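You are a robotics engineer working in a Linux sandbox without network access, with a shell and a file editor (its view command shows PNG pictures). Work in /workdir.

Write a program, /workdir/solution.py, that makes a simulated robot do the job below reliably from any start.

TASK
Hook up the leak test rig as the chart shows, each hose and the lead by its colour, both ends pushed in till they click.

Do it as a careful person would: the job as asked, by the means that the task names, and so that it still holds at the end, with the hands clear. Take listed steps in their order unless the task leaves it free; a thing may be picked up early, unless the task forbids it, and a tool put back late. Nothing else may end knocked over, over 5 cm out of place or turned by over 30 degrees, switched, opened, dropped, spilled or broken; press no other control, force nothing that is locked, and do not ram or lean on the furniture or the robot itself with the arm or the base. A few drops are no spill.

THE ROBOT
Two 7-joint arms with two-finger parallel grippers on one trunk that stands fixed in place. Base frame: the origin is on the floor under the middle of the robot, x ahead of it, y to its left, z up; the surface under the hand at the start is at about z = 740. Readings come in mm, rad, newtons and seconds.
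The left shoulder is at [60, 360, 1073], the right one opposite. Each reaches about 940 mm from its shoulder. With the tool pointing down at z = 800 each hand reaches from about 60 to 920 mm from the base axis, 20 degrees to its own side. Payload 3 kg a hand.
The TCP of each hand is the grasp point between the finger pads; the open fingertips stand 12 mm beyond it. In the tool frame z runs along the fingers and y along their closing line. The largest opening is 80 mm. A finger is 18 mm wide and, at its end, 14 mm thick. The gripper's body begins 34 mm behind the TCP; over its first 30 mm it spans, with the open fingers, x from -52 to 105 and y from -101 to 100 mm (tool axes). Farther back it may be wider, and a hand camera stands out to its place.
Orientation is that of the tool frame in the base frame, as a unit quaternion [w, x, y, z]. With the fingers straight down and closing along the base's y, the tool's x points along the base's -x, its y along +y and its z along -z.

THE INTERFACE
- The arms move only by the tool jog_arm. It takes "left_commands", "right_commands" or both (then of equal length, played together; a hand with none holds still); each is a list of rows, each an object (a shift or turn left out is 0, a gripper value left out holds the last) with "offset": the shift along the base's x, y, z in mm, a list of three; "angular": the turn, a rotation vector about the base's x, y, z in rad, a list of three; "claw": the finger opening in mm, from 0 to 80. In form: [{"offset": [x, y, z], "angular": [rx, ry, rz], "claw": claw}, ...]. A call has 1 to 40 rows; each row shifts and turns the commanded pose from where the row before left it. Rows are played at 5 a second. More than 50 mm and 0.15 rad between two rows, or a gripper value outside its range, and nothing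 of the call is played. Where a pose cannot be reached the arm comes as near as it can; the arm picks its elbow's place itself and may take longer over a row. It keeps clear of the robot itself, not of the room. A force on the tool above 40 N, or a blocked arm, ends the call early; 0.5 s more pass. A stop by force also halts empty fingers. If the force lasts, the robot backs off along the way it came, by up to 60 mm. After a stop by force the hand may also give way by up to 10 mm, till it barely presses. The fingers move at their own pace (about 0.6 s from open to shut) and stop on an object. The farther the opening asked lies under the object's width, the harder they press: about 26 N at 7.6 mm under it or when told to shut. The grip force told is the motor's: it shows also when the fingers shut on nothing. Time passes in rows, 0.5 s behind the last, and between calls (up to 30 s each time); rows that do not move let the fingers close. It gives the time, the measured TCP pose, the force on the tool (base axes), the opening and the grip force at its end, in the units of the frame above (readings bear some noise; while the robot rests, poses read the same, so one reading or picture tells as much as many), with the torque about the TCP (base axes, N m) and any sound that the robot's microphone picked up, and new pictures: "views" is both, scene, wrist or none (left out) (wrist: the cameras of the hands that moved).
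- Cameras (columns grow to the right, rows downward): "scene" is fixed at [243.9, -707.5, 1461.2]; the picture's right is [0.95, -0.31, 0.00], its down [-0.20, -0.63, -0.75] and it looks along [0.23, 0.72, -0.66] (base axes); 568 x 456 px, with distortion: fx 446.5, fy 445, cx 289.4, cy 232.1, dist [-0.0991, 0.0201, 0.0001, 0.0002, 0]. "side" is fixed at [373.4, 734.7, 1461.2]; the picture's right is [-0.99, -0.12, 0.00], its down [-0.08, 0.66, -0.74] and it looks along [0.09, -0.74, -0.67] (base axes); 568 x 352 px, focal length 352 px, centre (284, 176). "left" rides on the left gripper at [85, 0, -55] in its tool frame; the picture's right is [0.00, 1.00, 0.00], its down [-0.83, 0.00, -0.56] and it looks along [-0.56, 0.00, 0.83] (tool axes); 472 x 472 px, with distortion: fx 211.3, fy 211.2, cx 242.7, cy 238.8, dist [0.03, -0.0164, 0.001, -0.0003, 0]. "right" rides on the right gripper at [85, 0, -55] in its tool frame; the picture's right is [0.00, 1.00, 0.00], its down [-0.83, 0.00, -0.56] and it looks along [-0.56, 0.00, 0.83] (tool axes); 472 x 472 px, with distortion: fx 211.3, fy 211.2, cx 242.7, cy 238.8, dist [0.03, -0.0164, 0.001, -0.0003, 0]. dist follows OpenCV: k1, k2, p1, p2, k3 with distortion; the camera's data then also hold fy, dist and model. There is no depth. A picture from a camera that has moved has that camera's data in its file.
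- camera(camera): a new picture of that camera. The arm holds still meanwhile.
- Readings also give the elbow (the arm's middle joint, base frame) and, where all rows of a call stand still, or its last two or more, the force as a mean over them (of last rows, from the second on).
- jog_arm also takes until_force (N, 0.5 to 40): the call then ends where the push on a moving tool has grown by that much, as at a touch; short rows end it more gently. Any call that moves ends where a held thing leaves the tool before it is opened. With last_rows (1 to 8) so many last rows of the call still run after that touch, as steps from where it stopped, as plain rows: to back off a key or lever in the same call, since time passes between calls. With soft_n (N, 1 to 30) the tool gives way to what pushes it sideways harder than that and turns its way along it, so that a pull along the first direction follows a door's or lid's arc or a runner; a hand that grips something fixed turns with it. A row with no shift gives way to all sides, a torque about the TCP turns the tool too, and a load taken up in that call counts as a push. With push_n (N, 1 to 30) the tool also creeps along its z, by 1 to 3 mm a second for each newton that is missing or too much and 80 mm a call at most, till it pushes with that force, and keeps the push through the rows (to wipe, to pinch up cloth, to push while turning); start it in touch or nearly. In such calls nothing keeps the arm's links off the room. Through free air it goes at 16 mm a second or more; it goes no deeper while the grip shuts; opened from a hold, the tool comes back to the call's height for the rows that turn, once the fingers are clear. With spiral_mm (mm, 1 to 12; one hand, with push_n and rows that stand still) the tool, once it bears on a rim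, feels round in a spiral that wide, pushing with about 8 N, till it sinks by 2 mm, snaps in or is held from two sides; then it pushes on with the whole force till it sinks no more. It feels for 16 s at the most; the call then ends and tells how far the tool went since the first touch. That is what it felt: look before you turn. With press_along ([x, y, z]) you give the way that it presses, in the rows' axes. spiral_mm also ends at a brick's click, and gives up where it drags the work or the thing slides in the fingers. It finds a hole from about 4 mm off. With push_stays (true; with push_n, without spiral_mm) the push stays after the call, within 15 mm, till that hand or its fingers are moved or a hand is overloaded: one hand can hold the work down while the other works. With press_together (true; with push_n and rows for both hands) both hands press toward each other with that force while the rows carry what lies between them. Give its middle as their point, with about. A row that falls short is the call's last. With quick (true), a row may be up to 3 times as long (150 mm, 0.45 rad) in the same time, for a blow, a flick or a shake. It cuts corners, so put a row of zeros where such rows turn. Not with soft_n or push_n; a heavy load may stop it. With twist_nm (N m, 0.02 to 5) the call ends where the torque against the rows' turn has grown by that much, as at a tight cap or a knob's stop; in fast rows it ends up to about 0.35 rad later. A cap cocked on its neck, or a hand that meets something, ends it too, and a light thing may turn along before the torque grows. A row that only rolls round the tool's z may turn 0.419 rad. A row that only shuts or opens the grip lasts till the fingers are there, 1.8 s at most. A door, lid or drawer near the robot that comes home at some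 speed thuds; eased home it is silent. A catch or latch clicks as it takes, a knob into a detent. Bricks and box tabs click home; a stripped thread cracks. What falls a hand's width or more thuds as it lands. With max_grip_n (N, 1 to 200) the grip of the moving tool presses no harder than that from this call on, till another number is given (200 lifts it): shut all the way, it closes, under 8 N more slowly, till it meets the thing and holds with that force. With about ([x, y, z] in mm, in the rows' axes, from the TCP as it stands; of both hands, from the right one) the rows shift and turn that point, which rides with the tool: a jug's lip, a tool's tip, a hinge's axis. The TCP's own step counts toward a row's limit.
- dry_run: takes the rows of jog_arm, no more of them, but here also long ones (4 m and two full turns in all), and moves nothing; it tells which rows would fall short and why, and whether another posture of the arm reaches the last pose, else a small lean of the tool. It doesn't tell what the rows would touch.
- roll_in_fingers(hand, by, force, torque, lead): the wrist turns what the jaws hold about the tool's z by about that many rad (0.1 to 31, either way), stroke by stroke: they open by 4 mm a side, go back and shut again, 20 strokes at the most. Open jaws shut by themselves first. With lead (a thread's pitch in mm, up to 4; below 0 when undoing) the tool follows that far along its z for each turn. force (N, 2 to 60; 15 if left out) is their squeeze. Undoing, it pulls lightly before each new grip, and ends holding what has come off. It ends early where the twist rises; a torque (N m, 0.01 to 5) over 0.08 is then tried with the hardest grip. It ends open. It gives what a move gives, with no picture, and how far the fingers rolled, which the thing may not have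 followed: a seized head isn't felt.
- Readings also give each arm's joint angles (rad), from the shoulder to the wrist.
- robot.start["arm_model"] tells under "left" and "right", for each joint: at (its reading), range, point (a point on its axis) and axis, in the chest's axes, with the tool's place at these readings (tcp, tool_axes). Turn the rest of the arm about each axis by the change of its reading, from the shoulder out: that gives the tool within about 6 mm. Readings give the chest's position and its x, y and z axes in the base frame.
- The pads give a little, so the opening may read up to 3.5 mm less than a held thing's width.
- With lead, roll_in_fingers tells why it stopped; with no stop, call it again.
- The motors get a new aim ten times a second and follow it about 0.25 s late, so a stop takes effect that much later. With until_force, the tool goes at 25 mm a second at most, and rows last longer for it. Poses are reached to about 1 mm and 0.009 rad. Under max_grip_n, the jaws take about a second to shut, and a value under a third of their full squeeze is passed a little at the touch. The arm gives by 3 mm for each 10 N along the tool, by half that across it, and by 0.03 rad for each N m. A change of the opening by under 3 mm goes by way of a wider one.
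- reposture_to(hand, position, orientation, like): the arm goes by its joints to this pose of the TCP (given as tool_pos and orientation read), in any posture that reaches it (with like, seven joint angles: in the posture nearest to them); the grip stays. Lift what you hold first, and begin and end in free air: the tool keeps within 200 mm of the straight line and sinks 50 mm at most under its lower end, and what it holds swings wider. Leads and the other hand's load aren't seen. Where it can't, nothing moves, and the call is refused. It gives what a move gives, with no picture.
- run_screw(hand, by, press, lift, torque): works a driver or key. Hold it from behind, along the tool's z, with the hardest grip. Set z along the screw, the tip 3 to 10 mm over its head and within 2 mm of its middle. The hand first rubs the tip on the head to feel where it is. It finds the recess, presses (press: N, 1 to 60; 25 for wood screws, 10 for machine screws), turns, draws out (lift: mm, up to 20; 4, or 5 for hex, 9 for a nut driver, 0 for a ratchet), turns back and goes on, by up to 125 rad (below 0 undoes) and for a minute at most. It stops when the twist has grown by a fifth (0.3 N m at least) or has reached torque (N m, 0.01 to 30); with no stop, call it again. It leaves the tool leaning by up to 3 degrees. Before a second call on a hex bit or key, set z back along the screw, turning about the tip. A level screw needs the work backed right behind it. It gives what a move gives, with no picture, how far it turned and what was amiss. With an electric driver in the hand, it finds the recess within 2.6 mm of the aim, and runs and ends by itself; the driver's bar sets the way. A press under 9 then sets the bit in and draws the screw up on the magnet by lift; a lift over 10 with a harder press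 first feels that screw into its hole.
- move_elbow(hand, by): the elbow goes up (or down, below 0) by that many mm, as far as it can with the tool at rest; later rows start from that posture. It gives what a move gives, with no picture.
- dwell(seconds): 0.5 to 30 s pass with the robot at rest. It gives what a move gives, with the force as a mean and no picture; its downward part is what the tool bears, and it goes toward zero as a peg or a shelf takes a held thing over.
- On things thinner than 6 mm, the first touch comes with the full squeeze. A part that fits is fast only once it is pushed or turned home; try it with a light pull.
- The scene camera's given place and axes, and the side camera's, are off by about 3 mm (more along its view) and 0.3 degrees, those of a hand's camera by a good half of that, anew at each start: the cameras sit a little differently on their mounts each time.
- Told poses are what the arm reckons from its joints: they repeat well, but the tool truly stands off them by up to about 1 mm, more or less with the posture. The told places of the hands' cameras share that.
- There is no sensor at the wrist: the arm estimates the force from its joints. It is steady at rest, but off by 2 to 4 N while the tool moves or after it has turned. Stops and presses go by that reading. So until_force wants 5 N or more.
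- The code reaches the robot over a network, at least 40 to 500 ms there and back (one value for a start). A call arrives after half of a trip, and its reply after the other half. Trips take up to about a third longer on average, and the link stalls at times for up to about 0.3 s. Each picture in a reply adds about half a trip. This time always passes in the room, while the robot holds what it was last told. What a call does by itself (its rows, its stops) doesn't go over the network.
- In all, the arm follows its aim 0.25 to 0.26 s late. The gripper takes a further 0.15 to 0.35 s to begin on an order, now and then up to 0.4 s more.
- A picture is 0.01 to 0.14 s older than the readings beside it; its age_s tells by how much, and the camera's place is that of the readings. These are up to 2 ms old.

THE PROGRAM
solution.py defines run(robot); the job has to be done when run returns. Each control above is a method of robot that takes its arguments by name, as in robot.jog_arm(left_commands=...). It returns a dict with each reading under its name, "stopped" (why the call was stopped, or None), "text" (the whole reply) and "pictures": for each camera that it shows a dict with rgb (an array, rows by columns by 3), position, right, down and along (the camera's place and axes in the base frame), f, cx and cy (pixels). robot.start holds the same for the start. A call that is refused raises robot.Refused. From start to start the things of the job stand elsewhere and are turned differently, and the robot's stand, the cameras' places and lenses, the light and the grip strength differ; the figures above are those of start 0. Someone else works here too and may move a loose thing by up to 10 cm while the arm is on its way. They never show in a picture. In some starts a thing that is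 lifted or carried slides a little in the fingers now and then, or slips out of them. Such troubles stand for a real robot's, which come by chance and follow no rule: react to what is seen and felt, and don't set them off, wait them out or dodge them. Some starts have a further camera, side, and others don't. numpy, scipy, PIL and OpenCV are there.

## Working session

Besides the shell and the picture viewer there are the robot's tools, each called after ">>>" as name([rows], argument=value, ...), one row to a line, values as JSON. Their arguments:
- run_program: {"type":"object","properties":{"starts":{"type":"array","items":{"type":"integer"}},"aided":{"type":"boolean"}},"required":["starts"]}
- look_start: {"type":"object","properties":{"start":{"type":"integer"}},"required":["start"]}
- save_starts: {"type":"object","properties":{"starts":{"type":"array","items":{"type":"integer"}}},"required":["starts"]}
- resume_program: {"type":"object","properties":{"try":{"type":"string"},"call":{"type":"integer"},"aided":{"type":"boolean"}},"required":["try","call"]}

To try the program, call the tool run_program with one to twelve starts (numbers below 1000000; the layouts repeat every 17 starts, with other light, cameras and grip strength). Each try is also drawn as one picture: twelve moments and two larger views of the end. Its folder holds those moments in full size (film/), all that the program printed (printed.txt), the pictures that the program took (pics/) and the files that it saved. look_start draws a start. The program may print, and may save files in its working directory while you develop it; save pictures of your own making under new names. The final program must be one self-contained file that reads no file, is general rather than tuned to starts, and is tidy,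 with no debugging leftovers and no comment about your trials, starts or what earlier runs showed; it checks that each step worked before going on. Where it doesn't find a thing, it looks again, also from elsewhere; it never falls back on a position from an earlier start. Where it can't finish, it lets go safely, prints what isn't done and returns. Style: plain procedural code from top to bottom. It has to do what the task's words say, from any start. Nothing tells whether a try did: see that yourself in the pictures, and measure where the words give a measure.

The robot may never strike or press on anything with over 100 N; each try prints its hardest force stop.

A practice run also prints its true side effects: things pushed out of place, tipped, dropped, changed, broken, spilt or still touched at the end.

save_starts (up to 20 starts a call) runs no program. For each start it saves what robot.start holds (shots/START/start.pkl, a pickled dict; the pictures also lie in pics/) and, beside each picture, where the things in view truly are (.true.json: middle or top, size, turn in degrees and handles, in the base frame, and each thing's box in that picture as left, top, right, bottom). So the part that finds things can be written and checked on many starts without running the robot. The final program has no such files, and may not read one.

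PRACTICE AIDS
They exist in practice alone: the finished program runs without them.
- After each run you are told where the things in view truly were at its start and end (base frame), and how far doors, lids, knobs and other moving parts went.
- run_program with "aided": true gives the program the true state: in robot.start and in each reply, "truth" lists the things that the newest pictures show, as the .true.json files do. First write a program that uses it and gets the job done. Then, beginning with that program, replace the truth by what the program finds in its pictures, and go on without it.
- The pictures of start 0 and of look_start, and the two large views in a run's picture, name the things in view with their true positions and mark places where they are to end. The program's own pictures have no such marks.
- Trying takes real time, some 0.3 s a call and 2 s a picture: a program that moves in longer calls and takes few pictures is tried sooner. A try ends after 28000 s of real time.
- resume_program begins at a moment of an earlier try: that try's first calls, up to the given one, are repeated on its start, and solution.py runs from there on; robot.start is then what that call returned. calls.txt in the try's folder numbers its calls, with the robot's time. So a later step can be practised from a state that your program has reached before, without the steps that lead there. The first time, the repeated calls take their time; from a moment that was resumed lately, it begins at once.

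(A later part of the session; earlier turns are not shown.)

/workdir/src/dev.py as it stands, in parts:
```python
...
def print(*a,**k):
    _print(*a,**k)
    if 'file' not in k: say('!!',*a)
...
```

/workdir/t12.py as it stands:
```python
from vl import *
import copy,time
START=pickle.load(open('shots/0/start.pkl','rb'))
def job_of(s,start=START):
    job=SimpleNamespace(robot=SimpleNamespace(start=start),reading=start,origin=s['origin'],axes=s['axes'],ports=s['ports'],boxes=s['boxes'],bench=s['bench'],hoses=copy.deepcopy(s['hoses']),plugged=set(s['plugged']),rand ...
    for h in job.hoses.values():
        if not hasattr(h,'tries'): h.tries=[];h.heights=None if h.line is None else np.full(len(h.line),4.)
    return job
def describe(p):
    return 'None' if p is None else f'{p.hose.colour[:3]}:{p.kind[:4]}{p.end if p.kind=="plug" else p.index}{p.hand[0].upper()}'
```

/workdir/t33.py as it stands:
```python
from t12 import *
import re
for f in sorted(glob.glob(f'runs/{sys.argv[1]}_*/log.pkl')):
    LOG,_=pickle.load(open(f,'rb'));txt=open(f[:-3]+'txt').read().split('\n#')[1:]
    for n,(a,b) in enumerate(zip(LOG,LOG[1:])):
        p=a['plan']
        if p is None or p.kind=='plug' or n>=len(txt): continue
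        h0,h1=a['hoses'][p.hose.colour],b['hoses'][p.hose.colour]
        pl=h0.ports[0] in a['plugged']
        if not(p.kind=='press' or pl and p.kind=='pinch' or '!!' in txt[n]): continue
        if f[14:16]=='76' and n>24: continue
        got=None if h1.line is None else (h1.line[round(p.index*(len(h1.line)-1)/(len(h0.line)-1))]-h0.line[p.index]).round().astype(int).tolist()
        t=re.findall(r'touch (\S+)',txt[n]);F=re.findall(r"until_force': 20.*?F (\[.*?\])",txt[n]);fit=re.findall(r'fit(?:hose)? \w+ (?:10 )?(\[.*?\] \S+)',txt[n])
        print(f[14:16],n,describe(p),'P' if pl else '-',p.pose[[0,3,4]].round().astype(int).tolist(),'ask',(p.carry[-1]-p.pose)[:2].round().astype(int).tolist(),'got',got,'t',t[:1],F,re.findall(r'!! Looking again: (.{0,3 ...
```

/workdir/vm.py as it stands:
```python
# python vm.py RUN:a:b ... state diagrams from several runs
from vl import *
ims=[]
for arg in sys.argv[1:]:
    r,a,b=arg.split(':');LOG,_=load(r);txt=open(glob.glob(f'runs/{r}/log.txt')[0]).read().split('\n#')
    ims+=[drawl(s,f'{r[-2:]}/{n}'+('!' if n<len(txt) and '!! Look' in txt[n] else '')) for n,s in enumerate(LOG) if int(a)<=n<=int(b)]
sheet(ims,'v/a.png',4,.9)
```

>>> run_program(starts=[100,101,102,103,104,105,106,107,108,110,112,114])

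```text
start 100: the program ran to its end; ended at 1220 s after 533 calls; force stops 0; side effects: none; picture: runs/023_start100/film.png
truly, at the start (base frame, mm): yellow hose middle [479.0, -98.0, 744.0]; yellow coupling middle [467.0, 147.0, 747.0], turned -64.0 degrees; yellow coupling middle [491.0, -342.0, 747.0], turned -132.0 degrees; red hose middle [459.0, -218.0, 744.0]; red coupling middle [454.0, 27.0, 747.0], turned -69.0 degrees; red coupling middle [463.0, -463.0, 747.0], turned -107.0 degrees; blue hose middle [574.0, 9.0, 745.0]; blue coupling middle [511.0, 245.0, 747.0], turned -124.0 degrees; blue coupling middle [631.0, -230.0, 748.0], turned 102.0 degrees; green hose middle [607.0, -234.0, 745.0]; green coupling middle [511.0, -13.0, 747.0], turned 25.0 degrees; green coupling middle [656.0, -473.0, 747.0], turned -90.0 degrees; black lead middle [607.0, -68.0, 743.0]; black plug middle [632.0, 173.0, 747.0], turned -136.0 degrees; black plug middle [581.0, -309.0, 747.0], turned -89.0 degrees; hook-up chart middle [900.0, -3.0, 920.0], turned -74.0 degrees
truly, at the end (base frame, mm): yellow hose middle [536.0, 112.0, 775.0]; yellow coupling middle [649.0, 250.0, 790.0], turned -82.0 degrees; yellow coupling middle [649.0, -22.0, 790.0], turned 43.0 degrees; red hose middle [545.0, -224.0, 774.0]; red coupling middle [649.0, -70.0, 790.0], turned 111.0 degrees; red coupling middle [649.0, -377.0, 790.0], turned 59.0 degrees; blue hose middle [523.0, 79.0, 768.0]; blue coupling middle [649.0, 135.0, 790.0], turned -27.0 degrees; blue coupling middle [649.0, 26.0, 790.0], turned 149.0 degrees; green hose middle [529.0, -221.0, 764.0]; green coupling middle [649.0, -118.0, 790.0], turned -129.0 degrees; green coupling middle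 [649.0, -325.0, 790.0], turned 78.0 degrees; black lead middle [525.0, -226.0, 763.0]; black plug middle [646.0, -166.0, 790.0], turned 162.0 degrees; black plug middle [646.0, -273.0, 790.0], turned 66.0 degrees
steps 24 origin [659.9, -63.8, 740.0] [250.3, 134.6, 26.1, -22.4, -70.4, -117.9, -166.7, -273.5, -325.8, -377.8]
All ten ends have clicked home as the chart shows.

start 101: the program ran to its end; ended at 956 s after 525 calls; force stops 0; side effects: none; picture: runs/023_start101/film.png
truly, at the start (base frame, mm): yellow hose middle [332.0, 52.0, 744.0]; yellow coupling middle [341.0, 297.0, 747.0], turned -69.0 degrees; yellow coupling middle [324.0, -193.0, 747.0], turned -136.0 degrees; red hose middle [384.0, 43.0, 744.0]; red coupling middle [389.0, 288.0, 747.0], turned -75.0 degrees; red coupling middle [379.0, -202.0, 747.0], turned -95.0 degrees; blue hose middle [422.0, 222.0, 744.0]; blue coupling middle [447.0, 466.0, 747.0], turned -141.0 degrees; blue coupling middle [411.0, -22.0, 747.0], turned -49.0 degrees; green hose middle [516.0, -37.0, 745.0]; green coupling middle [549.0, 205.0, 748.0], turned 83.0 degrees; green coupling middle [504.0, -282.0, 747.0], turned -26.0 degrees; black lead middle [516.0, 103.0, 743.0]; black plug middle [499.0, 343.0, 747.0], turned -173.0 degrees; black plug middle [522.0, -136.0, 747.0], turned -117.0 degrees; hook-up chart middle [842.0, 63.0, 920.0], turned -98.0 degrees
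truly, at the end (base frame, mm): yellow hose middle [437.0, 212.0, 772.0]; yellow coupling middle [549.0, 350.0, 790.0], turned 81.0 degrees; yellow coupling middle [549.0, 78.0, 790.0], turned -119.0 degrees; red hose middle [445.0, -124.0, 772.0]; red coupling middle [549.0, 30.0, 790.0], turned 89.0 degrees; red coupling middle [549.0, -277.0, 790.0], turned 95.0 degrees; blue hose middle [423.0, 181.0, 765.0]; blue coupling middle [549.0, 235.0, 790.0], turned 102.0 degrees; blue coupling middle [549.0, 126.0, 790.0], turned 69.0 degrees; green hose middle [429.0, -120.0, 764.0]; green coupling middle [549.0, -18.0, 790.0], turned 146.0 degrees; green coupling middle [549.0, -225.0, 790.0], turned 88.0 degrees; black lead middle [422.0, -117.0, 766.0]; black plug middle [546.0, -66.0, 790.0], turned 155.0 degrees; black plug middle [546.0, -173.0, 790.0], turned 41.0 degrees
Looking again: the right hand did not get where it should (stopped in row 2 (right hand): the force on the tool changed by as much as was asked; the commanded pose now lies on the row's line, as far along as the tool got)
Looking again: the right hand did not get where it should (stopped in row 2 (right hand): the force on the tool changed by as much as was asked; the commanded pose now lies on the row's line, as far along as the tool got)
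Looking again: the right hand did not get where it should (stopped in row 2 (right hand): the force on the tool changed by as much as was asked; the commanded pose now lies on the row's line, as far along as the tool got)
Looking again: the right hand did not get where it should (stopped in row 2 (right hand): the force on the tool changed by as much as was asked; the commanded pose now lies on the row's line, as far along as the tool got)
Looking again: the right hand did not get where it should (stopped in row 2 (right hand): the force on the tool changed by as much as was asked; the commanded pose now lies on the row's line, as far along as the tool got)
steps 24 origin [559.2, 36.8, 740.0] [350.6, 235.3, 126.5, 78.9, 30.1, -15.0, -65.7, -173.6, -225.2, -276.9]
All ten ends have clicked home as the chart shows.

start 102: the program ran to its end; ended at 978 s after 500 calls; force stops 0; side effects: none; picture: runs/023_start102/film.png
truly, at the start (base frame, mm): yellow hose middle [372.0, 108.0, 744.0]; yellow coupling middle [359.0, 353.0, 747.0], turned -64.0 degrees; yellow coupling middle [385.0, -137.0, 747.0], turned -131.0 degrees; red hose middle [486.0, -111.0, 745.0]; red coupling middle [419.0, 123.0, 747.0], turned -144.0 degrees; red coupling middle [550.0, -345.0, 747.0], turned -19.0 degrees; blue hose middle [496.0, 27.0, 745.0]; blue coupling middle [491.0, 270.0, 747.0], turned -59.0 degrees; blue coupling middle [449.0, -211.0, 748.0], turned 71.0 degrees; green hose middle [512.0, -113.0, 744.0]; green coupling middle [548.0, 128.0, 747.0], turned -70.0 degrees; green coupling middle [458.0, -351.0, 747.0], turned -66.0 degrees; black lead middle [572.0, 42.0, 743.0]; black plug middle [575.0, 284.0, 747.0], turned -83.0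 degrees; black plug middle [560.0, -200.0, 747.0], turned -80.0 degrees; hook-up chart middle [857.0, -52.0, 920.0], turned -96.0 degrees
truly, at the end (base frame, mm): yellow hose middle [487.0, 162.0, 772.0]; yellow coupling middle [599.0, 300.0, 790.0], turned 71.0 degrees; yellow coupling middle [599.0, 28.0, 790.0], turned 158.0 degrees; red hose middle [495.0, -175.0, 772.0]; red coupling middle [599.0, -20.0, 790.0], turned -89.0 degrees; red coupling middle [599.0, -327.0, 790.0], turned -83.0 degrees; blue hose middle [473.0, 130.0, 765.0]; blue coupling middle [599.0, 185.0, 790.0], turned 108.0 degrees; blue coupling middle [599.0, 76.0, 790.0], turned -81.0 degrees; green hose middle [478.0, -169.0, 767.0]; green coupling middle [599.0, -68.0, 790.0], turned -137.0 degrees; green coupling middle [599.0, -275.0, 790.0], turned 85.0 degrees; black lead middle [473.0, -165.0, 761.0]; black plug middle [596.0, -116.0, 790.0], turned 178.0 degrees; black plug middle [596.0, -223.0, 790.0], turned 65.0 degrees
Looking again: the right hand did not get where it should (stopped in row 4 (right hand): the force on the tool changed by as much as was asked; the commanded pose now lies on the row's line, as far along as the tool got)
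Looking again: the right hand did not get where it should (stopped in row 3 (right hand): the force on the tool changed by as much as was asked; the commanded pose now lies on the row's line, as far along as the tool got)
steps 23 origin [611.1, -14.2, 740.0] [299.3, 184.6, 75.7, 27.7, -20.3, -68.4, -116.7, -223.0, -275.7, -327.7]
All ten ends have clicked home as the chart shows.

start 103: the program ran to its end; ended at 888 s after 459 calls; force stops 1, the hardest at 40 N; side effects: none; picture: runs/023_start103/film.png
truly, at the start (base frame, mm): yellow hose middle [435.0, 113.0, 744.0]; yellow coupling middle [445.0, 358.0, 747.0], turned -69.0 degrees; yellow coupling middle [425.0, -131.0, 747.0], turned -137.0 degrees; red hose middle [539.0, -203.0, 744.0]; red coupling middle [481.0, 34.0, 747.0], turned -150.0 degrees; red coupling middle [603.0, -438.0, 747.0], turned -141.0 degrees; blue hose middle [572.0, -96.0, 744.0]; blue coupling middle [544.0, 148.0, 747.0], turned -139.0 degrees; blue coupling middle [599.0, -339.0, 747.0], turned -34.0 degrees; green hose middle [525.0, -267.0, 745.0]; green coupling middle [545.0, -23.0, 747.0], turned 43.0 degrees; green coupling middle [537.0, -510.0, 747.0], turned -53.0 degrees; black lead middle [630.0, 46.0, 743.0]; black plug middle [608.0, 287.0, 747.0], turned -101.0 degrees; black plug middle [651.0, -196.0, 747.0], turned -80.0 degrees; hook-up chart middle [916.0, -188.0, 920.0], turned -101.0 degrees
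truly, at the end (base frame, mm): yellow hose middle [537.0, 113.0, 771.0]; yellow coupling middle [649.0, 250.0, 790.0], turned -84.0 degrees; yellow coupling middle [649.0, -21.0, 790.0], turned -94.0 degrees; red hose middle [545.0, -224.0, 775.0]; red coupling middle [649.0, -70.0, 790.0], turned 119.0 degrees; red coupling middle [649.0, -377.0, 790.0], turned -86.0 degrees; blue hose middle [522.0, 81.0, 765.0]; blue coupling middle [649.0, 135.0, 790.0], turned 90.0 degrees; blue coupling middle [649.0, 26.0, 790.0], turned 89.0 degrees; green hose middle [528.0, -220.0, 766.0]; green coupling middle [649.0, -118.0, 790.0], turned -107.0 degrees; green coupling middle [649.0, -325.0, 790.0], turned -78.0 degrees; black lead middle [525.0, -231.0, 763.0]; black plug middle [646.0, -166.0, 790.0], turned 152.0 degrees; black plug middle [647.0, -273.0, 790.0], turned 6.0 degrees
Looking again: the right hand did not get where it should (stopped in row 3 (right hand): the force on the tool passed its limit at 40 N (the readings are from after the stop); the commanded pose is now the measured one)
steps 20 origin [659.9, -63.5, 740.0] [250.0, 134.8, 26.5, -21.7, -70.0, -118.1, -166.0, -273.0, -325.1, -376.9]
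All ten ends have clicked home as the chart shows.

start 104: the program ran to its end; ended at 1097 s after 525 calls; force stops 0; side effects: none; picture: runs/023_start104/film.png
truly, at the start (base frame, mm): yellow hose middle [417.0, -106.0, 744.0]; yellow coupling middle [403.0, 138.0, 747.0], turned -63.0 degrees; yellow coupling middle [432.0, -351.0, 747.0], turned -131.0 degrees; red hose middle [558.0, -326.0, 745.0]; red coupling middle [624.0, -90.0, 747.0], turned -103.0 degrees; red coupling middle [503.0, -564.0, 747.0], turned -88.0 degrees; blue hose middle [575.0, -26.0, 745.0]; blue coupling middle [623.0, 214.0, 747.0], turned -159.0 degrees; blue coupling middle [523.0, -266.0, 747.0], turned 14.0 degrees; green hose middle [482.0, -106.0, 744.0]; green coupling middle [449.0, 137.0, 747.0], turned -70.0 degrees; green coupling middle [515.0, -348.0, 747.0], turned -61.0 degrees; black lead middle [561.0, -69.0, 743.0]; black plug middle [545.0, 172.0, 747.0], turned -102.0 degrees; black plug middle [598.0, -308.0, 747.0], turned -71.0 degrees
truly, at the end (base frame, mm): yellow hose middle [537.0, 62.0, 772.0]; yellow coupling middle [649.0, 200.0, 790.0], turned -39.0 degrees; yellow coupling middle [649.0, -72.0, 790.0], turned 91.0 degrees; red hose middle [544.0, -273.0, 774.0]; red coupling middle [649.0, -120.0, 790.0], turned 91.0 degrees; red coupling middle [649.0, -427.0, 790.0], turned 90.0 degrees; blue hose middle [523.0, 31.0, 764.0]; blue coupling middle [649.0, 85.0, 790.0], turned -159.0 degrees; blue coupling middle [649.0, -24.0, 790.0], turned 79.0 degrees; green hose middle [528.0, -270.0, 767.0]; green coupling middle [649.0, -168.0, 790.0], turned 112.0 degrees; green coupling middle [649.0, -375.0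, 790.0], turned 65.0 degrees; black lead middle [523.0, -277.0, 763.0]; black plug middle [646.0, -216.0, 790.0], turned 118.0 degrees; black plug middle [646.0, -323.0, 790.0], turned 87.0 degrees
steps 24 origin [660.4, -114.3, 740.0] [199.1, 83.9, -25.0, -73.1, -120.9, -169.1, -216.5, -323.6, -375.2, -427.7]
All ten ends have clicked home as the chart shows.

start 105: the program ran to its end; ended at 1341 s after 657 calls; force stops 1, the hardest at 40 N; side effects: none; picture: runs/023_start105/film.png
truly, at the start (base frame, mm): yellow hose middle [291.0, 92.0, 744.0]; yellow coupling middle [324.0, 335.0, 747.0], turned -25.0 degrees; yellow coupling middle [258.0, -150.0, 747.0], turned -153.0 degrees; red hose middle [293.0, -47.0, 745.0]; red coupling middle [258.0, 194.0, 747.0], turned 65.0 degrees; red coupling middle [298.0, -292.0, 747.0], turned -98.0 degrees; blue hose middle [435.0, 126.0, 745.0]; blue coupling middle [393.0, 367.0, 747.0], turned -117.0 degrees; blue coupling middle [491.0, -113.0, 748.0], turned 105.0 degrees; green hose middle [331.0, -129.0, 744.0]; green coupling middle [321.0, 116.0, 747.0], turned -74.0 degrees; green coupling middle [341.0, -374.0, 747.0], turned -65.0 degrees; black lead middle [462.0, -58.0, 743.0]; black plug middle [488.0, 182.0, 747.0], turned -93.0 degrees; black plug middle [433.0, -298.0, 747.0], turned -102.0 degrees; hook-up chart middle [724.0, -61.0, 920.0], turned -90.0 degrees
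truly, at the end (base frame, mm): yellow hose middle [387.0, 112.0, 772.0]; yellow coupling middle [499.0, 250.0, 790.0], turned -94.0 degrees; yellow coupling middle [499.0, -22.0, 790.0], turned -22.0 degrees; red hose middle [395.0, -224.0, 772.0]; red coupling middle [499.0, -70.0, 790.0], turned 131.0 degrees; red coupling middle [499.0, -377.0, 790.0], turned 4.0 degrees; blue hose middle [372.0, 83.0, 765.0]; blue coupling middle [498.0, 135.0, 790.0], turned -73.0 degrees; blue coupling middle [499.0, 26.0, 790.0], turned -23.0 degrees; green hose middle [378.0, -221.0, 766.0]; green coupling middle [499.0, -118.0, 790.0], turned 152.0 degrees; green coupling middle [499.0, -325.0, 790.0], turned 78.0 degrees; black lead middle [374.0, -228.0, 762.0]; black plug middle [496.0, -166.0, 790.0], turned 161.0 degrees; black plug middle [496.0, -273.0, 790.0], turned 33.0 degrees
steps 30 origin [509.3, -63.9, 740.0] [249.2, 133.9, 25.2, -23.0, -70.6, -118.6, -166.5, -273.0, -324.9, -377.0]
All ten ends have clicked home as the chart shows.

start 106: the program ran to its end; ended at 1135 s after 503 calls; force stops 1, the hardest at 40 N; side effects: none; picture: runs/023_start106/film.png
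truly, at the start (base frame, mm): yellow hose middle [265.0, 170.0, 744.0]; yellow coupling middle [258.0, 415.0, 747.0], turned -65.0 degrees; yellow coupling middle [272.0, -75.0, 747.0], turned -133.0 degrees; red hose middle [337.0, 69.0, 744.0]; red coupling middle [313.0, 313.0, 747.0], turned -65.0 degrees; red coupling middle [361.0, -174.0, 747.0], turned -103.0 degrees; blue hose middle [434.0, 61.0, 744.0]; blue coupling middle [409.0, 305.0, 747.0], turned -102.0 degrees; blue coupling middle [462.0, -183.0, 747.0], turned -43.0 degrees; green hose middle [409.0, -69.0, 744.0]; green coupling middle [402.0, 176.0, 747.0], turned -76.0 degrees; green coupling middle [415.0, -314.0, 747.0], turned -67.0 degrees; black lead middle [479.0, 221.0, 743.0]; black plug middle [493.0, 463.0, 747.0], turned -107.0 degrees; black plug middle [499.0, -18.0, 747.0], turned -57.0 degrees; hook-up chart middle [756.0, 66.0, 920.0], turned -96.0 degrees
truly, at the end (base frame, mm): yellow hose middle [387.0, 262.0, 772.0]; yellow coupling middle [499.0, 400.0, 790.0], turned 89.0 degrees; yellow coupling middle [499.0, 128.0, 790.0], turned -36.0 degrees; red hose middle [394.0, -74.0, 775.0]; red coupling middle [499.0, 80.0, 790.0], turned 49.0 degrees; red coupling middle [499.0, -227.0, 790.0], turned -77.0 degrees; blue hose middle [373.0, 233.0, 765.0]; blue coupling middle [499.0, 285.0, 790.0], turned 102.0 degrees; blue coupling middle [499.0, 176.0, 790.0], turned -14.0 degrees; green hose middle [378.0, -71.0, 766.0]; green coupling middle [499.0, 32.0, 790.0], turned -83.0 degrees; green coupling middle [499.0, -175.0, 790.0], turned -86.0 degrees; black lead middle [374.0, -75.0, 762.0]; black plug middle [496.0, -16.0, 790.0], turned -158.0 degrees;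 black plug middle [497.0, -123.0, 790.0], turned -112.0 degrees
Looking again: the left hand did not get where it should (stopped in row 1 (left hand): the force on the tool changed by as much as was asked; the commanded pose now lies on the row's line, as far along as the tool got)
steps 21 origin [510.2, 86.6, 740.0] [400.2, 284.5, 176.1, 127.7, 79.4, 31.8, -16.4, -123.2, -175.5, -227.1]
All ten ends have clicked home as the chart shows.

start 107: the program ran to its end; ended at 943 s after 471 calls; force stops 0; side effects: none; picture: runs/023_start107/film.png
truly, at the start (base frame, mm): yellow hose middle [419.0, 103.0, 744.0]; yellow coupling middle [405.0, 347.0, 747.0], turned -51.0 degrees; yellow coupling middle [435.0, -142.0, 748.0], turned 95.0 degrees; red hose middle [542.0, -288.0, 744.0]; red coupling middle [540.0, -44.0, 747.0], turned -67.0 degrees; red coupling middle [518.0, -531.0, 747.0], turned -140.0 degrees; blue hose middle [431.0, -73.0, 744.0]; blue coupling middle [478.0, 168.0, 747.0], turned -142.0 degrees; blue coupling middle [383.0, -313.0, 747.0], turned -100.0 degrees; green hose middle [580.0, -210.0, 744.0]; green coupling middle [577.0, 35.0, 747.0], turned -71.0 degrees; green coupling middle [594.0, -454.0, 747.0], turned -83.0 degrees; black lead middle [512.0, -75.0, 743.0]; black plug middle [566.0, 159.0, 747.0], turned -113.0 degrees; black plug middle [408.0, -291.0, 747.0], turned -126.0 degrees; hook-up chart middle [864.0, -159.0, 920.0], turned -101.0 degrees
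truly, at the end (base frame, mm): yellow hose middle [487.0, 113.0, 772.0]; yellow coupling middle [599.0, 250.0, 790.0], turned 89.0 degrees; yellow coupling middle [599.0, -22.0, 790.0], turned 84.0 degrees; red hose middle [497.0, -223.0, 764.0]; red coupling middle [599.0, -70.0, 790.0], turned 91.0 degrees; red coupling middle [599.0, -377.0, 790.0], turned 89.0 degrees; blue hose middle [473.0, 83.0, 765.0]; blue coupling middle [599.0, 135.0, 790.0], turned -94.0 degrees; blue coupling middle [599.0, 26.0, 790.0], turned 51.0 degrees; green hose middle [477.0, -222.0, 767.0]; green coupling middle [599.0, -118.0, 790.0], turned 131.0 degrees; green coupling middle [599.0, -325.0, 790.0], turned 69.0 degrees; black lead middle [477.0, -221.0, 764.0]; black plug middle [596.0, -166.0, 790.0], turned 135.0 degrees; black plug middle [596.0, -273.0, 790.0], turned -103.0 degrees
steps 21 origin [609.5, -62.9, 740.0] [249.2, 134.5, 26.5, -22.3, -70.5, -117.5, -165.5, -271.9, -323.8, -375.0]
All ten ends have clicked home as the chart shows.

start 108: the program ran to its end; ended at 934 s after 436 calls; force stops 0; side effects: none; picture: runs/023_start108/film.png
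truly, at the start (base frame, mm): yellow hose middle [278.0, 104.0, 744.0]; yellow coupling middle [294.0, 348.0, 747.0], turned -70.0 degrees; yellow coupling middle [261.0, -141.0, 747.0], turned -138.0 degrees; red hose middle [330.0, -29.0, 744.0]; red coupling middle [308.0, 216.0, 747.0], turned -65.0 degrees; red coupling middle [352.0, -273.0, 747.0], turned -103.0 degrees; blue hose middle [418.0, 165.0, 744.0]; blue coupling middle [381.0, 407.0, 747.0], turned -133.0 degrees; blue coupling middle [456.0, -77.0, 747.0], turned -34.0 degrees; green hose middle [416.0, -33.0, 744.0]; green coupling middle [384.0, 210.0, 747.0], turned -71.0 degrees; green coupling middle [448.0, -275.0, 747.0], turned -66.0 degrees; black lead middle [464.0, 40.0, 743.0]; black plug middle [442.0, 281.0, 747.0], turned -101.0 degrees; black plug middle [486.0, -202.0, 747.0], turned -80.0 degrees; hook-up chart middle [783.0, 130.0, 920.0], turned -89.0 degrees
truly, at the end (base frame, mm): yellow hose middle [387.0, 212.0, 772.0]; yellow coupling middle [499.0, 350.0, 790.0], turned 51.0 degrees; yellow coupling middle [499.0, 78.0, 790.0], turned 34.0 degrees; red hose middle [394.0, -126.0, 771.0]; red coupling middle [499.0, 30.0, 790.0], turned -172.0 degrees; red coupling middle [499.0, -277.0, 790.0], turned -76.0 degrees; blue hose middle [373.0, 182.0, 765.0]; blue coupling middle [499.0, 235.0, 790.0], turned 82.0 degrees; blue coupling middle [499.0, 126.0, 790.0], turned 63.0 degrees; green hose middle [388.0, -136.0, 771.0]; green coupling middle [499.0, -18.0, 790.0], turned 127.0 degrees; green coupling middle [499.0, -225.0, 790.0], turned -35.0 degrees; black lead middle [375.0, -129.0, 760.0]; black plug middle [496.0, -66.0, 790.0], turned -153.0 degrees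; black plug middle [497.0, -173.0, 790.0], turned -86.0 degrees
Looking again: the right hand did not get where it should (it fell short)
steps 19 origin [509.9, 36.5, 740.0] [349.7, 234.6, 125.6, 77.9, 29.8, -18.2, -65.8, -172.6, -224.5, -276.7]
All ten ends have clicked home as the chart shows.

start 110: the program ran to its end; ended at 871 s after 444 calls; force stops 0; side effects: none; picture: runs/023_start110/film.png
truly, at the start (base frame, mm): yellow hose middle [492.0, 133.0, 744.0]; yellow coupling middle [514.0, 377.0, 747.0], turned -72.0 degrees; yellow coupling middle [471.0, -111.0, 747.0], turned -140.0 degrees; red hose middle [545.0, -92.0, 744.0]; red coupling middle [530.0, 153.0, 747.0], turned -67.0 degrees; red coupling middle [558.0, -337.0, 747.0], turned -105.0 degrees; blue hose middle [697.0, 204.0, 744.0]; blue coupling middle [702.0, 449.0, 747.0], turned -143.0 degrees; blue coupling middle [691.0, -41.0, 747.0], turned -45.0 degrees; green hose middle [590.0, -183.0, 744.0]; green coupling middle [577.0, 62.0, 747.0], turned -76.0 degrees; green coupling middle [602.0, -427.0, 747.0], turned -70.0 degrees; black lead middle [632.0, -4.0, 743.0]; black plug middle [642.0, 238.0, 747.0], turned -109.0 degrees; black plug middle [622.0, -246.0, 747.0], turned -88.0 degrees
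truly, at the end (base frame, mm): yellow hose middle [587.0, 162.0, 772.0]; yellow coupling middle [699.0, 300.0, 790.0], turned -17.0 degrees; yellow coupling middle [699.0, 28.0, 790.0], turned 66.0 degrees; red hose middle [594.0, -174.0, 775.0]; red coupling middle [699.0, -20.0, 790.0], turned 106.0 degrees; red coupling middle [699.0, -327.0, 790.0], turned 96.0 degrees; blue hose middle [573.0, 130.0, 765.0]; blue coupling middle [699.0, 185.0, 790.0], turned -157.0 degrees; blue coupling middle [699.0, 76.0, 790.0], turned 74.0 degrees; green hose middle [579.0, -170.0, 765.0]; green coupling middle [699.0, -68.0, 790.0], turned 144.0 degrees; green coupling middle [699.0, -275.0, 790.0], turned -71.0 degrees; black lead middle [572.0, -167.0, 765.0]; black plug middle [697.0, -116.0, 790.0], turned 132.0 degrees; black plug middle [697.0, -223.0, 790.0], turned 57.0 degrees
steps 20 origin [709.3, -14.9, 740.0] [297.5, 185.5, 75.6, 28.0, -20.3, -68.7, -116.4, -222.7, -275.3, -327.4]
All ten ends have clicked home as the chart shows.

start 112: the program ran to its end; ended at 1257 s after 573 calls; force stops 0; side effects: none; picture: runs/023_start112/film.png
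truly, at the start (base frame, mm): yellow hose middle [291.0, -96.0, 744.0]; yellow coupling middle [295.0, 149.0, 747.0], turned -80.0 degrees; yellow coupling middle [289.0, -341.0, 747.0], turned -114.0 degrees; red hose middle [327.0, -206.0, 744.0]; red coupling middle [314.0, 39.0, 747.0], turned -86.0 degrees; red coupling middle [348.0, -450.0, 747.0], turned -92.0 degrees; blue hose middle [356.0, -34.0, 744.0]; blue coupling middle [363.0, 211.0, 747.0], turned -137.0 degrees; blue coupling middle [349.0, -279.0, 747.0], turned -55.0 degrees; green hose middle [465.0, -184.0, 744.0]; green coupling middle [485.0, 60.0, 747.0], turned -107.0 degrees; green coupling middle [456.0, -428.0, 747.0], turned -82.0 degrees; black lead middle [440.0, -72.0, 743.0]; black plug middle [472.0, 168.0, 747.0], turned -94.0 degrees; black plug middle [375.0, -305.0, 747.0], turned -99.0 degrees; hook-up chart middle [722.0, -74.0, 920.0], turned -85.0 degrees
truly, at the end (base frame, mm): yellow hose middle [389.0, 64.0, 764.0]; yellow coupling middle [499.0, 200.0, 790.0], turned 79.0 degrees; yellow coupling middle [499.0, -72.0, 790.0], turned 80.0 degrees; red hose middle [394.0, -274.0, 774.0]; red coupling middle [499.0, -120.0, 790.0], turned 48.0 degrees; red coupling middle [499.0, -427.0, 790.0], turned -97.0 degrees; blue hose middle [373.0, 32.0, 766.0]; blue coupling middle [499.0, 85.0, 790.0], turned 103.0 degrees; blue coupling middle [499.0, -24.0, 790.0], turned -6.0 degrees; green hose middle [379.0, -270.0, 765.0]; green coupling middle [499.0, -168.0, 790.0], turned 83.0 degrees; green coupling middle [499.0, -375.0, 790.0], turned 151.0 degrees; black lead middle [373.0, -264.0, 765.0]; black plug middle [497.0, -216.0, 790.0], turned -113.0 degrees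; black plug middle [497.0, -323.0, 790.0], turned 54.0 degrees
steps 24 origin [509.0, -113.3, 740.0] [200.1, 84.4, -24.1, -72.3, -120.4, -168.0, -216.1, -323.0, -374.8, -426.7]
All ten ends have clicked home as the chart shows.

start 114: the program ran to its end; ended at 897 s after 455 calls; force stops 0; side effects: none; picture: runs/023_start114/film.png
truly, at the start (base frame, mm): yellow hose middle [302.0, 146.0, 744.0]; yellow coupling middle [325.0, 390.0, 747.0], turned -80.0 degrees; yellow coupling middle [281.0, -98.0, 747.0], turned -113.0 degrees; red hose middle [297.0, -82.0, 744.0]; red coupling middle [325.0, 162.0, 747.0], turned -91.0 degrees; red coupling middle [276.0, -326.0, 747.0], turned -107.0 degrees; blue hose middle [350.0, -9.0, 744.0]; blue coupling middle [338.0, 235.0, 747.0], turned -133.0 degrees; blue coupling middle [376.0, -253.0, 747.0], turned -49.0 degrees; green hose middle [457.0, -268.0, 744.0]; green coupling middle [471.0, -23.0, 747.0], turned -75.0 degrees; green coupling middle [437.0, -512.0, 747.0], turned -84.0 degrees; black lead middle [472.0, 58.0, 743.0]; black plug middle [454.0, 300.0, 747.0], turned -101.0 degrees; black plug middle [490.0, -184.0, 747.0], turned -78.0 degrees; seals bin middle [863.0, 390.0, 1103.0], turned -90.0 degrees
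truly, at the end (base frame, mm): yellow hose middle [387.0, 113.0, 772.0]; yellow coupling middle [499.0, 250.0, 790.0], turned 61.0 degrees; yellow coupling middle [499.0, -22.0, 790.0], turned -97.0 degrees; red hose middle [394.0, -224.0, 775.0]; red coupling middle [499.0, -70.0, 790.0], turned 78.0 degrees; red coupling middle [499.0, -377.0, 790.0], turned 94.0 degrees; blue hose middle [373.0, 81.0, 765.0]; blue coupling middle [499.0, 135.0, 790.0], turned 118.0 degrees; blue coupling middle [499.0, 26.0, 790.0], turned 24.0 degrees; green hose middle [378.0, -221.0, 767.0]; green coupling middle [499.0, -118.0, 790.0], turned -82.0 degrees; green coupling middle [499.0, -325.0, 790.0], turned -94.0 degrees; black lead middle [378.0, -241.0, 765.0]; black plug middle [496.0, -166.0, 790.0], turned -146.0 degrees; black plug middle [497.0, -273.0, 790.0], turned 136.0 degrees
steps 20 origin [509.7, -63.7, 740.0] [249.5, 134.5, 25.7, -22.8, -70.4, -118.1, -166.1, -273.0, -324.8, -376.8]
All ten ends have clicked home as the chart shows.
```

```bash
cd /workdir; python t33.py 023 | cut -c1-200 | grep pres; grep -B5 -A1 LIMIT40 runs/023_*/log.txt | cut -c1-200
```

```text
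10 8 bla:pres40R - [-74, -180, -20] ask [-143, -143] got [-140, -142] t ['1.5'] ['[-0.5, 2.7, 4.3]'] [] 0.9
10 3 bla:pres38R - [-33, -180, -29] ask [-93, -179] got [-95, -172] t ['1.6'] ['[0.1, 5.3, 6.4]'] [] 0.81
10 13 gre:pres42R P [-180, -171, 0] ask [51, -12] got [6, -11] t ['5.5'] ['[-2.7, 1.0, 5.1]'] ['the right hand did not get where'] 0.92
10 14 gre:pres41R P [-176, -171, 0] ask [35, -11] got [4, -7] t ['5.3'] ['[0.5, 0.0, 2.4]'] ['the right hand did not get where'] 0.88
10 15 gre:pres33R P [-169, 172, 0] ask [65, 6] got [-2, 2] t ['5.3'] ['[0.4, -0.7, 7.7]'] ['the right hand did not get where'] 0.78
10 16 gre:pres33R P [-171, 172, 0] ask [53, 11] got [2, 1] t ['5.1'] ['[-2.4, -0.1, 3.4]'] ['the right hand did not get where'] 0.79
10 17 gre:pres38R P [-173, 180, 0] ask [51, -16] got [4, -5] t ['5.3'] ['[-1.7, 0.7, 1.9]'] ['the right hand did not get where'] 0.79
10 1 red:pres41R - [-76, -167, 0] ask [-56, -136] got [-56, -137] t ['6.1'] ['[-1.4, 3.2, 4.1]'] [] 0.87
10 6 bla:pres41R - [-53, -180, -20] ask [-39, -422] got [-38, -422] t ['2.9'] ['[-0.3, -0.5, 4.0]', '[1.9, 1.6, 6.2]'] [] 0.91
10 7 bla:pres10R - [-71, 178, 0] ask [-57, 32] got [-56, 28] t ['5.1'] ['[-0.1, -0.3, 4.1]'] [] 0.86
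10 8 bla:pres31R - [-103, -180, 0] ask [33, -13] got [10, -4] t ['5.0'] ['[-0.9, 0.5, 6.0]'] ['the right hand did not get where'] 0.86
10 9 bla:pres36R - [-97, 177, 0] ask [26, -22] got [4, -3] t ['5.1'] ['[0.3, -3.0, 6.5]'] ['the right hand did not get where'] 0.87
10 10 gre:pres4R - [-149, 164, 0] ask [-83, 34] got [-81, 33] t ['6.6'] ['[1.2, -3.3, 6.2]'] [] 0.96
10 4 bla:pres27L - [-30, -180, -29] ask [-88, -63] got [-17, 3] t ['3.1'] ['[2.0, -0.7, -0.6]'] [] 0.9
10 5 bla:pres36R - [-31, -180, -29] ask [-65, -463] got [-75, -192] t ['1.3'] ['[-3.6, 3.5, 5.2]', '[-0.3, -0.1, -1.8]'] ['the right hand did not get where'] 0.86
10 14 gre:pres32R P [-205, -11, 0] ask [-25, 22] got [-23, 23] t ['4.8'] ['[-0.3, -2.1, 5.7]'] [] 0.5
10 3 red:pres4R - [-64, -180, -20] ask [-40, -8] got [-43, -10] t ['4.9'] ['[0.6, 2.2, 4.2]'] [] 0.96
10 14 bla:pres41R P [-181, -169, 0] ask [-32, 24] got [-31, 27] t ['4.1'] ['[0.4, -1.6, 5.9]'] [] 0.84
10 9 bla:pres45R - [-70, -178, 0] ask [-33, -165] got [-35, -169] t ['5.2'] ['[-2.1, 4.5, 4.3]'] [] 0.78
10 12 bla:pres10L - [-50, -180, -20] ask [-67, -146] got [-66, -145] t ['1.3'] ['[1.4, 6.0, 5.9]'] [] 0.85
10 23 gre:pres42R P [-200, -172, 0] ask [33, -1] got [29, -2] t ['5.6'] ['[-6.0, 0.3, 10.7]'] [] 0.91
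10 4 blu:pres40L - [-88, -171, 0] ask [-87, 348] got [-1, -1] t ['5.2'] ['[0.1, 0.5, 0.8]'] ['the left hand did not get where '] 0.71
10 7 blu:pres7R - [-65, -180, -20] ask [-109, -22] got [-110, -23] t ['4.3'] ['[1.2, 4.1, 3.9]'] [] 0.92
10 8 bla:pres42L - [-34, -180, -29] ask [-79, -298] got [-77, -292] t ['4.1'] ['[0.0, 1.6, 2.0]'] [] 0.95
10 4 red:pres4R - [-69, -180, -20] ask [-94, -3] got [-90, 1] t ['4.3'] ['[3.6, 1.3, 5.4]'] [] 0.94
10 2 gre:pres35L - [-78, -180, 0] ask [-109, -185] got [-108, -186] t ['5.5'] ['[1.3, 2.7, 7.2]'] [] 0.81
10 4 bla:pres41R - [-37, -180, -29] ask [-67, -387] got [-63, -384] t ['1.9'] ['[0.4, 1.7, 5.8]', '[-1.1, 1.8, 5.2]'] [] 0.86
11 4 bla:pres40R - [-90, 180, 0] ask [-14, -332] got [-14, -337] t ['4.5'] ['[-0.7, 1.8, 4.1]'] [] 0.98
11 10 bla:pres39R P [-119, -169, 0] ask [57, 12] got [53, 13] t ['4.2'] ['[-2.7, -1.5, 5.1]'] [] 0.93
11 6 gre:pres41R - [-54, -180, -20] ask [-111, -261] got [-110, -263] t ['2.4'] ['[-2.6, 4.4, 5.1]'] [] 0.82
11 15 blu:pres39L P [-168, -7, 0] ask [35, 12] got [33, 11] t ['5.3'] ['[-3.5, -2.2, 5.4]'] [] 0.66
11 3 gre:pres14R - [-48, -180, -20] ask [-86, -76] got [-87, -75] t ['3.7'] ['[0.6, 4.4, 9.5]'] [] 0.89
11 5 bla:pres42R - [-29, -180, -29] ask [-38, -399] got [-38, -395] t ['2.6'] ['[-0.4, 4.2, 6.2]', '[-0.3, 3.7, 8.6]'] [] 0.89
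11 6 bla:pres4R - [-66, -180, -20] ask [-61, -12] got [-50, -6] t ['3.2'] ['[-0.7, 2.2, 3.4]'] [] 0.93
11 9 gre:pres41R - [-94, -158, 0] ask [-56, -48] got [-55, -46] t ['4.9'] ['[0.1, 2.4, 8.6]'] [] 0.73
runs/023_start103/log.txt-  fithose black [-0.5, -0.1, -0.0, 0.1] 0.86
runs/023_start103/log.txt-  aim [-0.5, -0.1, 0.0, 0.0, 0.0]
runs/023_start103/log.txt-  touch 1.3 [1.0, 0.6, 0.9]
runs/023_start103/log.txt-  gap 0.0
runs/023_start103/log.txt-  jog {'until_force': 20} at [-96.3, -394.3, 14.4, -179.9, -29.0] F [-3.6, 3.5, 5.2] None 
runs/023_start103/log.txt:  jog {'until_force': 20} at [-97.3, -412.2, 14.5, -179.9, -28.8] F [-0.3, -0.1, -1.8] None LIMIT40 stopped in row 3 (ri
runs/023_start103/log.txt-!! Looking again: the right hand did not get where it should (stopped in row 3 (right hand): the force on the tool passed its limit at 40 N (the readings are from after the s
--
runs/023_start105/log.txt-  sweep [-23.8]
runs/023_start105/log.txt-#24 t=1075 green plug1 right [-168, -433, 15, -84, 35] -> [-52, -261, 58, 0, 35] cpu=143 merit=-0.15
runs/023_start105/log.txt-  sweep [-43.3]
runs/023_start105/log.txt-  fit green 10 [0.0, 0.1, -0.0, -0.0] 1.24
runs/023_start105/log.txt-  aim [0.0, 0.1, 0.0, -0.0, 0.0]
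runs/023_start105/log.txt:  jog {'until_force': 6} at [-168.0, -433.4, 15.4, -83.8, 35.0] F [-1.0, -1.0, -1.2] None LIMIT40 stopped in row 15 (r
runs/023_start105/log.txt-  touch 0.4 [-1.0, -1.0, -1.2]
--
runs/023_start106/log.txt-  seated [-2.2, 0.8, 0.1, 0.1, -0.3] [-11.8, 1.9, 1.9]
runs/023_start106/log.txt-#14 t=784 green pinch20 left [-227, -260, 12, 68, 0] -> [-236, -231, 44, 79, 0] cpu=91 merit=0.32
runs/023_start106/log.txt-  sweep [-3.8]
runs/023_start106/log.txt-  fithose green [-1.1, 0.4, 0.0, 1.0] 0.65
runs/023_start106/log.txt-  aim [-1.1, 0.4, 0.0, 1.0, 0.0]
runs/023_start106/log.txt:  jog {'until_force': 6} at [-227.9, -260.2, 12.9, 68.6, 0.0] F [-0.4, -0.2, -0.2] None LIMIT40 stopped in row 16 (l
runs/023_start106/log.txt-  touch 0.9 [-0.4, -0.2, -0.2]
```

```bash
cd /workdir; python vm.py 023_start101:11:22 023_start102:7:10; cp v/a.png v/a1.png; cat vp.py; grep -A7 '^#13' runs/023_start101/log.txt | cut -c1-200
```

```text
# python vp.py RUN step [offsets..] : pictures round a step (offset -3..-1 survey before it, 0.. taken in it)
from vl import *
LOG,PICS=load(sys.argv[1]);n=LOG[int(sys.argv[2])]['npic']
offs=list(map(int,sys.argv[3:])) or [-3,-2,-1]
sheet([pic(PICS,n+o).rgb.astype(np.uint8)[::-1,::-1].copy() for o in offs],'v/b.png',3)
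#13 t=592 green press42 right [-180, -392, 12, -171, 0] -> [-129, -404, 12, -171, 0] cpu=65 merit=0.07
  fithose green [1.5, 0.2, 0.0, 1.6] 0.92
  aim [1.5, 0.2, 0.0, 0.0, 0.0]
  touch 5.5 [-0.8, 0.6, 4.3]
  gap 0.0
  jog {'until_force': 20} at [-172.2, -392.6, 17.0, -171.4, 0.2] F [-2.7, 1.0, 5.1] None stopped in row 2 (ri
!! Looking again: the right hand did not get where it should (stopped in row 2 (right hand): the force on the tool changed by as much as was asked; the commanded pose now lies on the row's line, as fa
#14 t=619 green press41 right [-176, -393, 12, -171, 0] -> [-141, -404, 12, -171, 0] cpu=68 merit=0.10
```

View /workdir/v/a1.png

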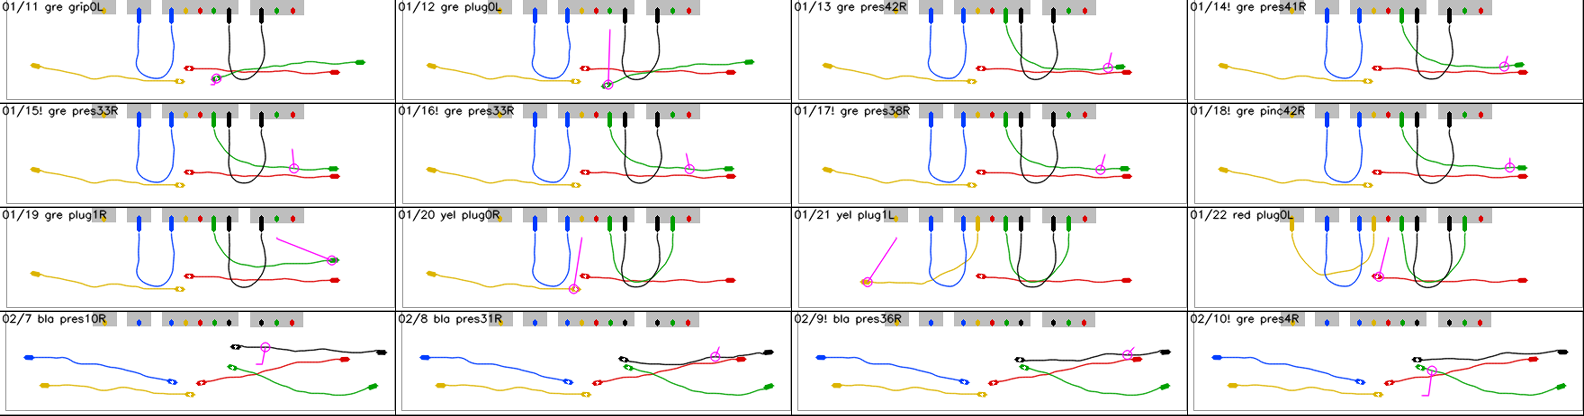

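```bash
cd /workdir; awk '$2>592 && $2<622' runs/023_start101/calls.txt; cat probe3.py | head -30
```

```text
296 592.1 s reposture_to
297 592.2 s camera
298 596.0 s reposture_to
299 596.1 s dry_run
300 597.4 s jog_arm
301 597.5 s camera
302 599.4 s jog_arm
303 600.8 s jog_arm
304 603.9 s jog_arm
305 605.0 s jog_arm
306 605.8 s jog_arm
307 607.0 s jog_arm
308 607.9 s jog_arm
309 609.0 s jog_arm
310 611.8 s jog_arm
311 614.6 s reposture_to
312 616.9 s jog_arm
313 617.0 s camera
314 619.1 s reposture_to
315 619.1 s camera
316 619.4 s camera

def look(job,hand,tag):
    survey(job,hand)
    LOG.append(dict(state(job),plan=None));pickle.dump((LOG,PICS),open('log.pkl','wb'))
def go(job,hose,anchor,pose,goal,kind,gap):
    path=[pose,goal]
    arm=choose_arm(job,path)
    for t in (180,90,-90) if pose[4]==0 else ():
        if arm is None:
            d=np.array([0,0,0,wrap(pose[3]+t)-pose[3],0]);arm=choose_arm(job,[pose+d,goal+d])
            if arm: pose,goal=pose+d,goal+d
    if arm is None: raise Trouble('no arm')
    plan=SimpleNamespace(kind=kind,hose=hose,anchor=anchor,pose=pose,carry=[goal],gap=gap,**vars(arm))
    top,*above,close,_=plan.down
    other=HANDS[plan.hand=='left'];take_posture(job,other,look_pose(other,640))
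    take_posture(job,plan.hand,top,plan.angles);travel(job,plan.hand,*above,close)
    pose=aim_closely(job,plan);set_fingers(job,plan.hand,gap)
    travel(job,plan.hand,at_height(pose,close[2]),at_height(pose,pose[2]+30),step=20)
    return plan,pose
def drag(job,hose,anchor,pose,change,kind,n=7):
    plan,pose=go(job,hose,anchor,pose,pose+(*change,0,0,0),kind,0)
    h=plan.hand
    move(job,h,at_height(pose,touch_height(pose[4])-6),step=4,until_force=6)
    p=where(job,h);print('touch',r1(p[2]-touch_height(p[4])),r1(job.reading[h+'_force']))
    k=int(np.hypot(*change)/6)
    s=jog(job,h,[{'offset':(job.axes@(np.array([*change,0])/k)).tolist()}]*k,push_n=n,press_along=[0,0,-1])
    q=where(job,h);print('went',r1(q-p),r1(job.reading[h+'_force']),s)
    take_picture(job,h)
    travel(job,h,*plan.up);look(job,h,'')
    return h
```

```bash
cd /workdir; cat > solution.py <<'E'
import numpy as np
def run(robot):
    def show(tag,r): print(tag,np.round(r['right_tool_pos'],1).tolist(),np.round(r['right_force'],1).tolist(),np.round(r['right_wrist_torque'],2).tolist(),(r.get('stopped') or '')[:60],round(r['t'],1))
    show('start',robot.start);print(np.round(robot.start['right_joint angles'],2))
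    for k in range(6): show('2mm',robot.jog_arm(right_commands=[{'offset':[2,0,0]}],until_force=10))
    for k in range(2): show('-2x5',robot.jog_arm(right_commands=[{'offset':[-2,0,0]}]*5,until_force=10))
    for k in range(2): show('+2x5',robot.jog_arm(right_commands=[{'offset':[2,0,0]}]*5,until_force=15))
    for k in range(2): show('-8x2',robot.jog_arm(right_commands=[{'offset':[-8,0,0]}]*2,until_force=15))
    for k in range(2): show('+8x2 free',robot.jog_arm(right_commands=[{'offset':[8,0,0]}]*2))
    for k in range(1): show('-8x4 push',robot.jog_arm(right_commands=[{'offset':[-8,0,0]}]*4,push_n=5,press_along=[0,0,-1]))
    for k in range(2): show('+8x3 push',robot.jog_arm(right_commands=[{'offset':[8,0,0]}]*3,push_n=5,press_along=[0,0,-1]))
    robot.camera(camera='right')
E
```

```text
(no output)
```

>>> resume_program(try="023_start101", call=305, aided=true)

```text
start 101: the program ran to its end; ended at 624 s after 18 calls; force stops 0; side effects: lk green is still touched; picture: runs/024_start101/film.png
truly, at the start (base frame, mm): yellow hose middle [332.0, 52.0, 744.0]; yellow coupling middle [341.0, 297.0, 747.0], turned -69.0 degrees; yellow coupling middle [324.0, -193.0, 747.0], turned -136.0 degrees; red hose middle [384.0, 43.0, 744.0]; red coupling middle [389.0, 288.0, 747.0], turned -75.0 degrees; red coupling middle [379.0, -202.0, 747.0], turned -95.0 degrees; blue hose middle [422.0, 222.0, 744.0]; blue coupling middle [447.0, 466.0, 747.0], turned -141.0 degrees; blue coupling middle [411.0, -22.0, 747.0], turned -49.0 degrees; green hose middle [516.0, -37.0, 745.0]; green coupling middle [549.0, 205.0, 748.0], turned 83.0 degrees; green coupling middle [504.0, -282.0, 747.0], turned -26.0 degrees; black lead middle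 [516.0, 103.0, 743.0]; black plug middle [499.0, 343.0, 747.0], turned -173.0 degrees; black plug middle [522.0, -136.0, 747.0], turned -117.0 degrees; hook-up chart middle [842.0, 63.0, 920.0], turned -98.0 degrees
truly, at the end (base frame, mm): yellow hose middle [353.0, 340.0, 744.0]; yellow coupling middle [388.0, 581.0, 747.0], turned -110.0 degrees; yellow coupling middle [336.0, 95.0, 747.0], turned -129.0 degrees; red hose middle [363.0, -175.0, 744.0]; red coupling middle [379.0, 70.0, 747.0], turned -88.0 degrees; red coupling middle [328.0, -416.0, 747.0], turned -129.0 degrees; blue hose middle [423.0, 181.0, 766.0]; blue coupling middle [549.0, 235.0, 790.0], turned 103.0 degrees; blue coupling middle [549.0, 126.0, 790.0], turned 152.0 degrees; green hose middle [412.0, -171.0, 754.0]; green coupling middle [549.0, -18.0, 790.0], turned 135.0 degrees; green coupling middle [416.0, -396.0, 754.0], turned -85.0 degrees; black lead middle [422.0, -121.0, 765.0]; black plug middle [546.0, -66.0, 790.0], turned 152.0 degrees; black plug middle [546.0, -173.0, 790.0], turned 49.0 degrees
start [380.1, -354.4, 757.8] [-0.8, 0.6, 4.3] [-0.08, -0.09, 0.02] stopped in row 3 (right hand): the force on the tool changed 605.0
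[ 0.05  0.3   0.08  2.88  0.46 -0.04 -0.49]
2mm [382.2, -354.5, 757.6] [0.3, -0.8, 1.8] [-0.01, 0.08, 0.05]  605.8
2mm [383.9, -355.0, 757.5] [-1.2, 0.7, 1.0] [-0.09, -0.15, -0.04]  606.6
2mm [385.6, -355.0, 757.1] [-0.1, -0.3, 3.0] [0.01, 0.05, 0.0]  607.4
2mm [387.9, -354.8, 757.5] [-0.5, -0.7, 2.3] [0.0, -0.03, -0.05]  608.1
2mm [389.5, -354.9, 757.4] [-1.4, 0.5, 0.5] [-0.1, -0.12, 0.02]  608.9
2mm [391.8, -354.7, 757.6] [-1.1, 2.8, 3.2] [-0.25, -0.09, 0.0]  609.7
-2x5 [381.9, -354.4, 757.3] [0.9, -0.5, 1.4] [0.14, -0.01, 0.0]  611.3
-2x5 [372.3, -354.6, 757.2] [3.2, -1.5, 3.0] [0.25, 0.3, -0.06]  612.8
+2x5 [381.5, -355.0, 757.2] [-3.5, -1.6, 2.9] [-0.23, -0.31, -0.04]  614.4
+2x5 [391.6, -354.8, 757.5] [0.5, -0.1, 2.5] [-0.05, 0.12, 0.01]  616.0
-8x2 [376.3, -354.5, 757.6] [-0.3, 2.7, 2.1] [-0.11, -0.04, -0.04]  617.2
-8x2 [360.0, -354.4, 757.3] [1.8, -0.6, 3.2] [0.2, 0.1, 0.05]  618.5
+8x2 free [375.8, -354.9, 757.8] [-0.6, -2.0, 1.6] [0.0, -0.08, -0.03]  619.4
+8x2 free [391.3, -354.2, 757.7] [0.1, -2.2, 3.4] [-0.12, -0.05, 0.0]  620.4
-8x4 push [360.5, -354.7, 757.1] [3.1, -3.2, 4.1] [0.21, 0.13, 0.07]  621.8
+8x3 push [384.0, -354.4, 757.7] [1.4, -1.0, 2.8] [0.03, 0.13, 0.05]  623.0
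+8x3 push [407.3, -354.5, 757.3] [0.0, 1.1, 1.8] [-0.13, 0.07, 0.18]  624.1
```

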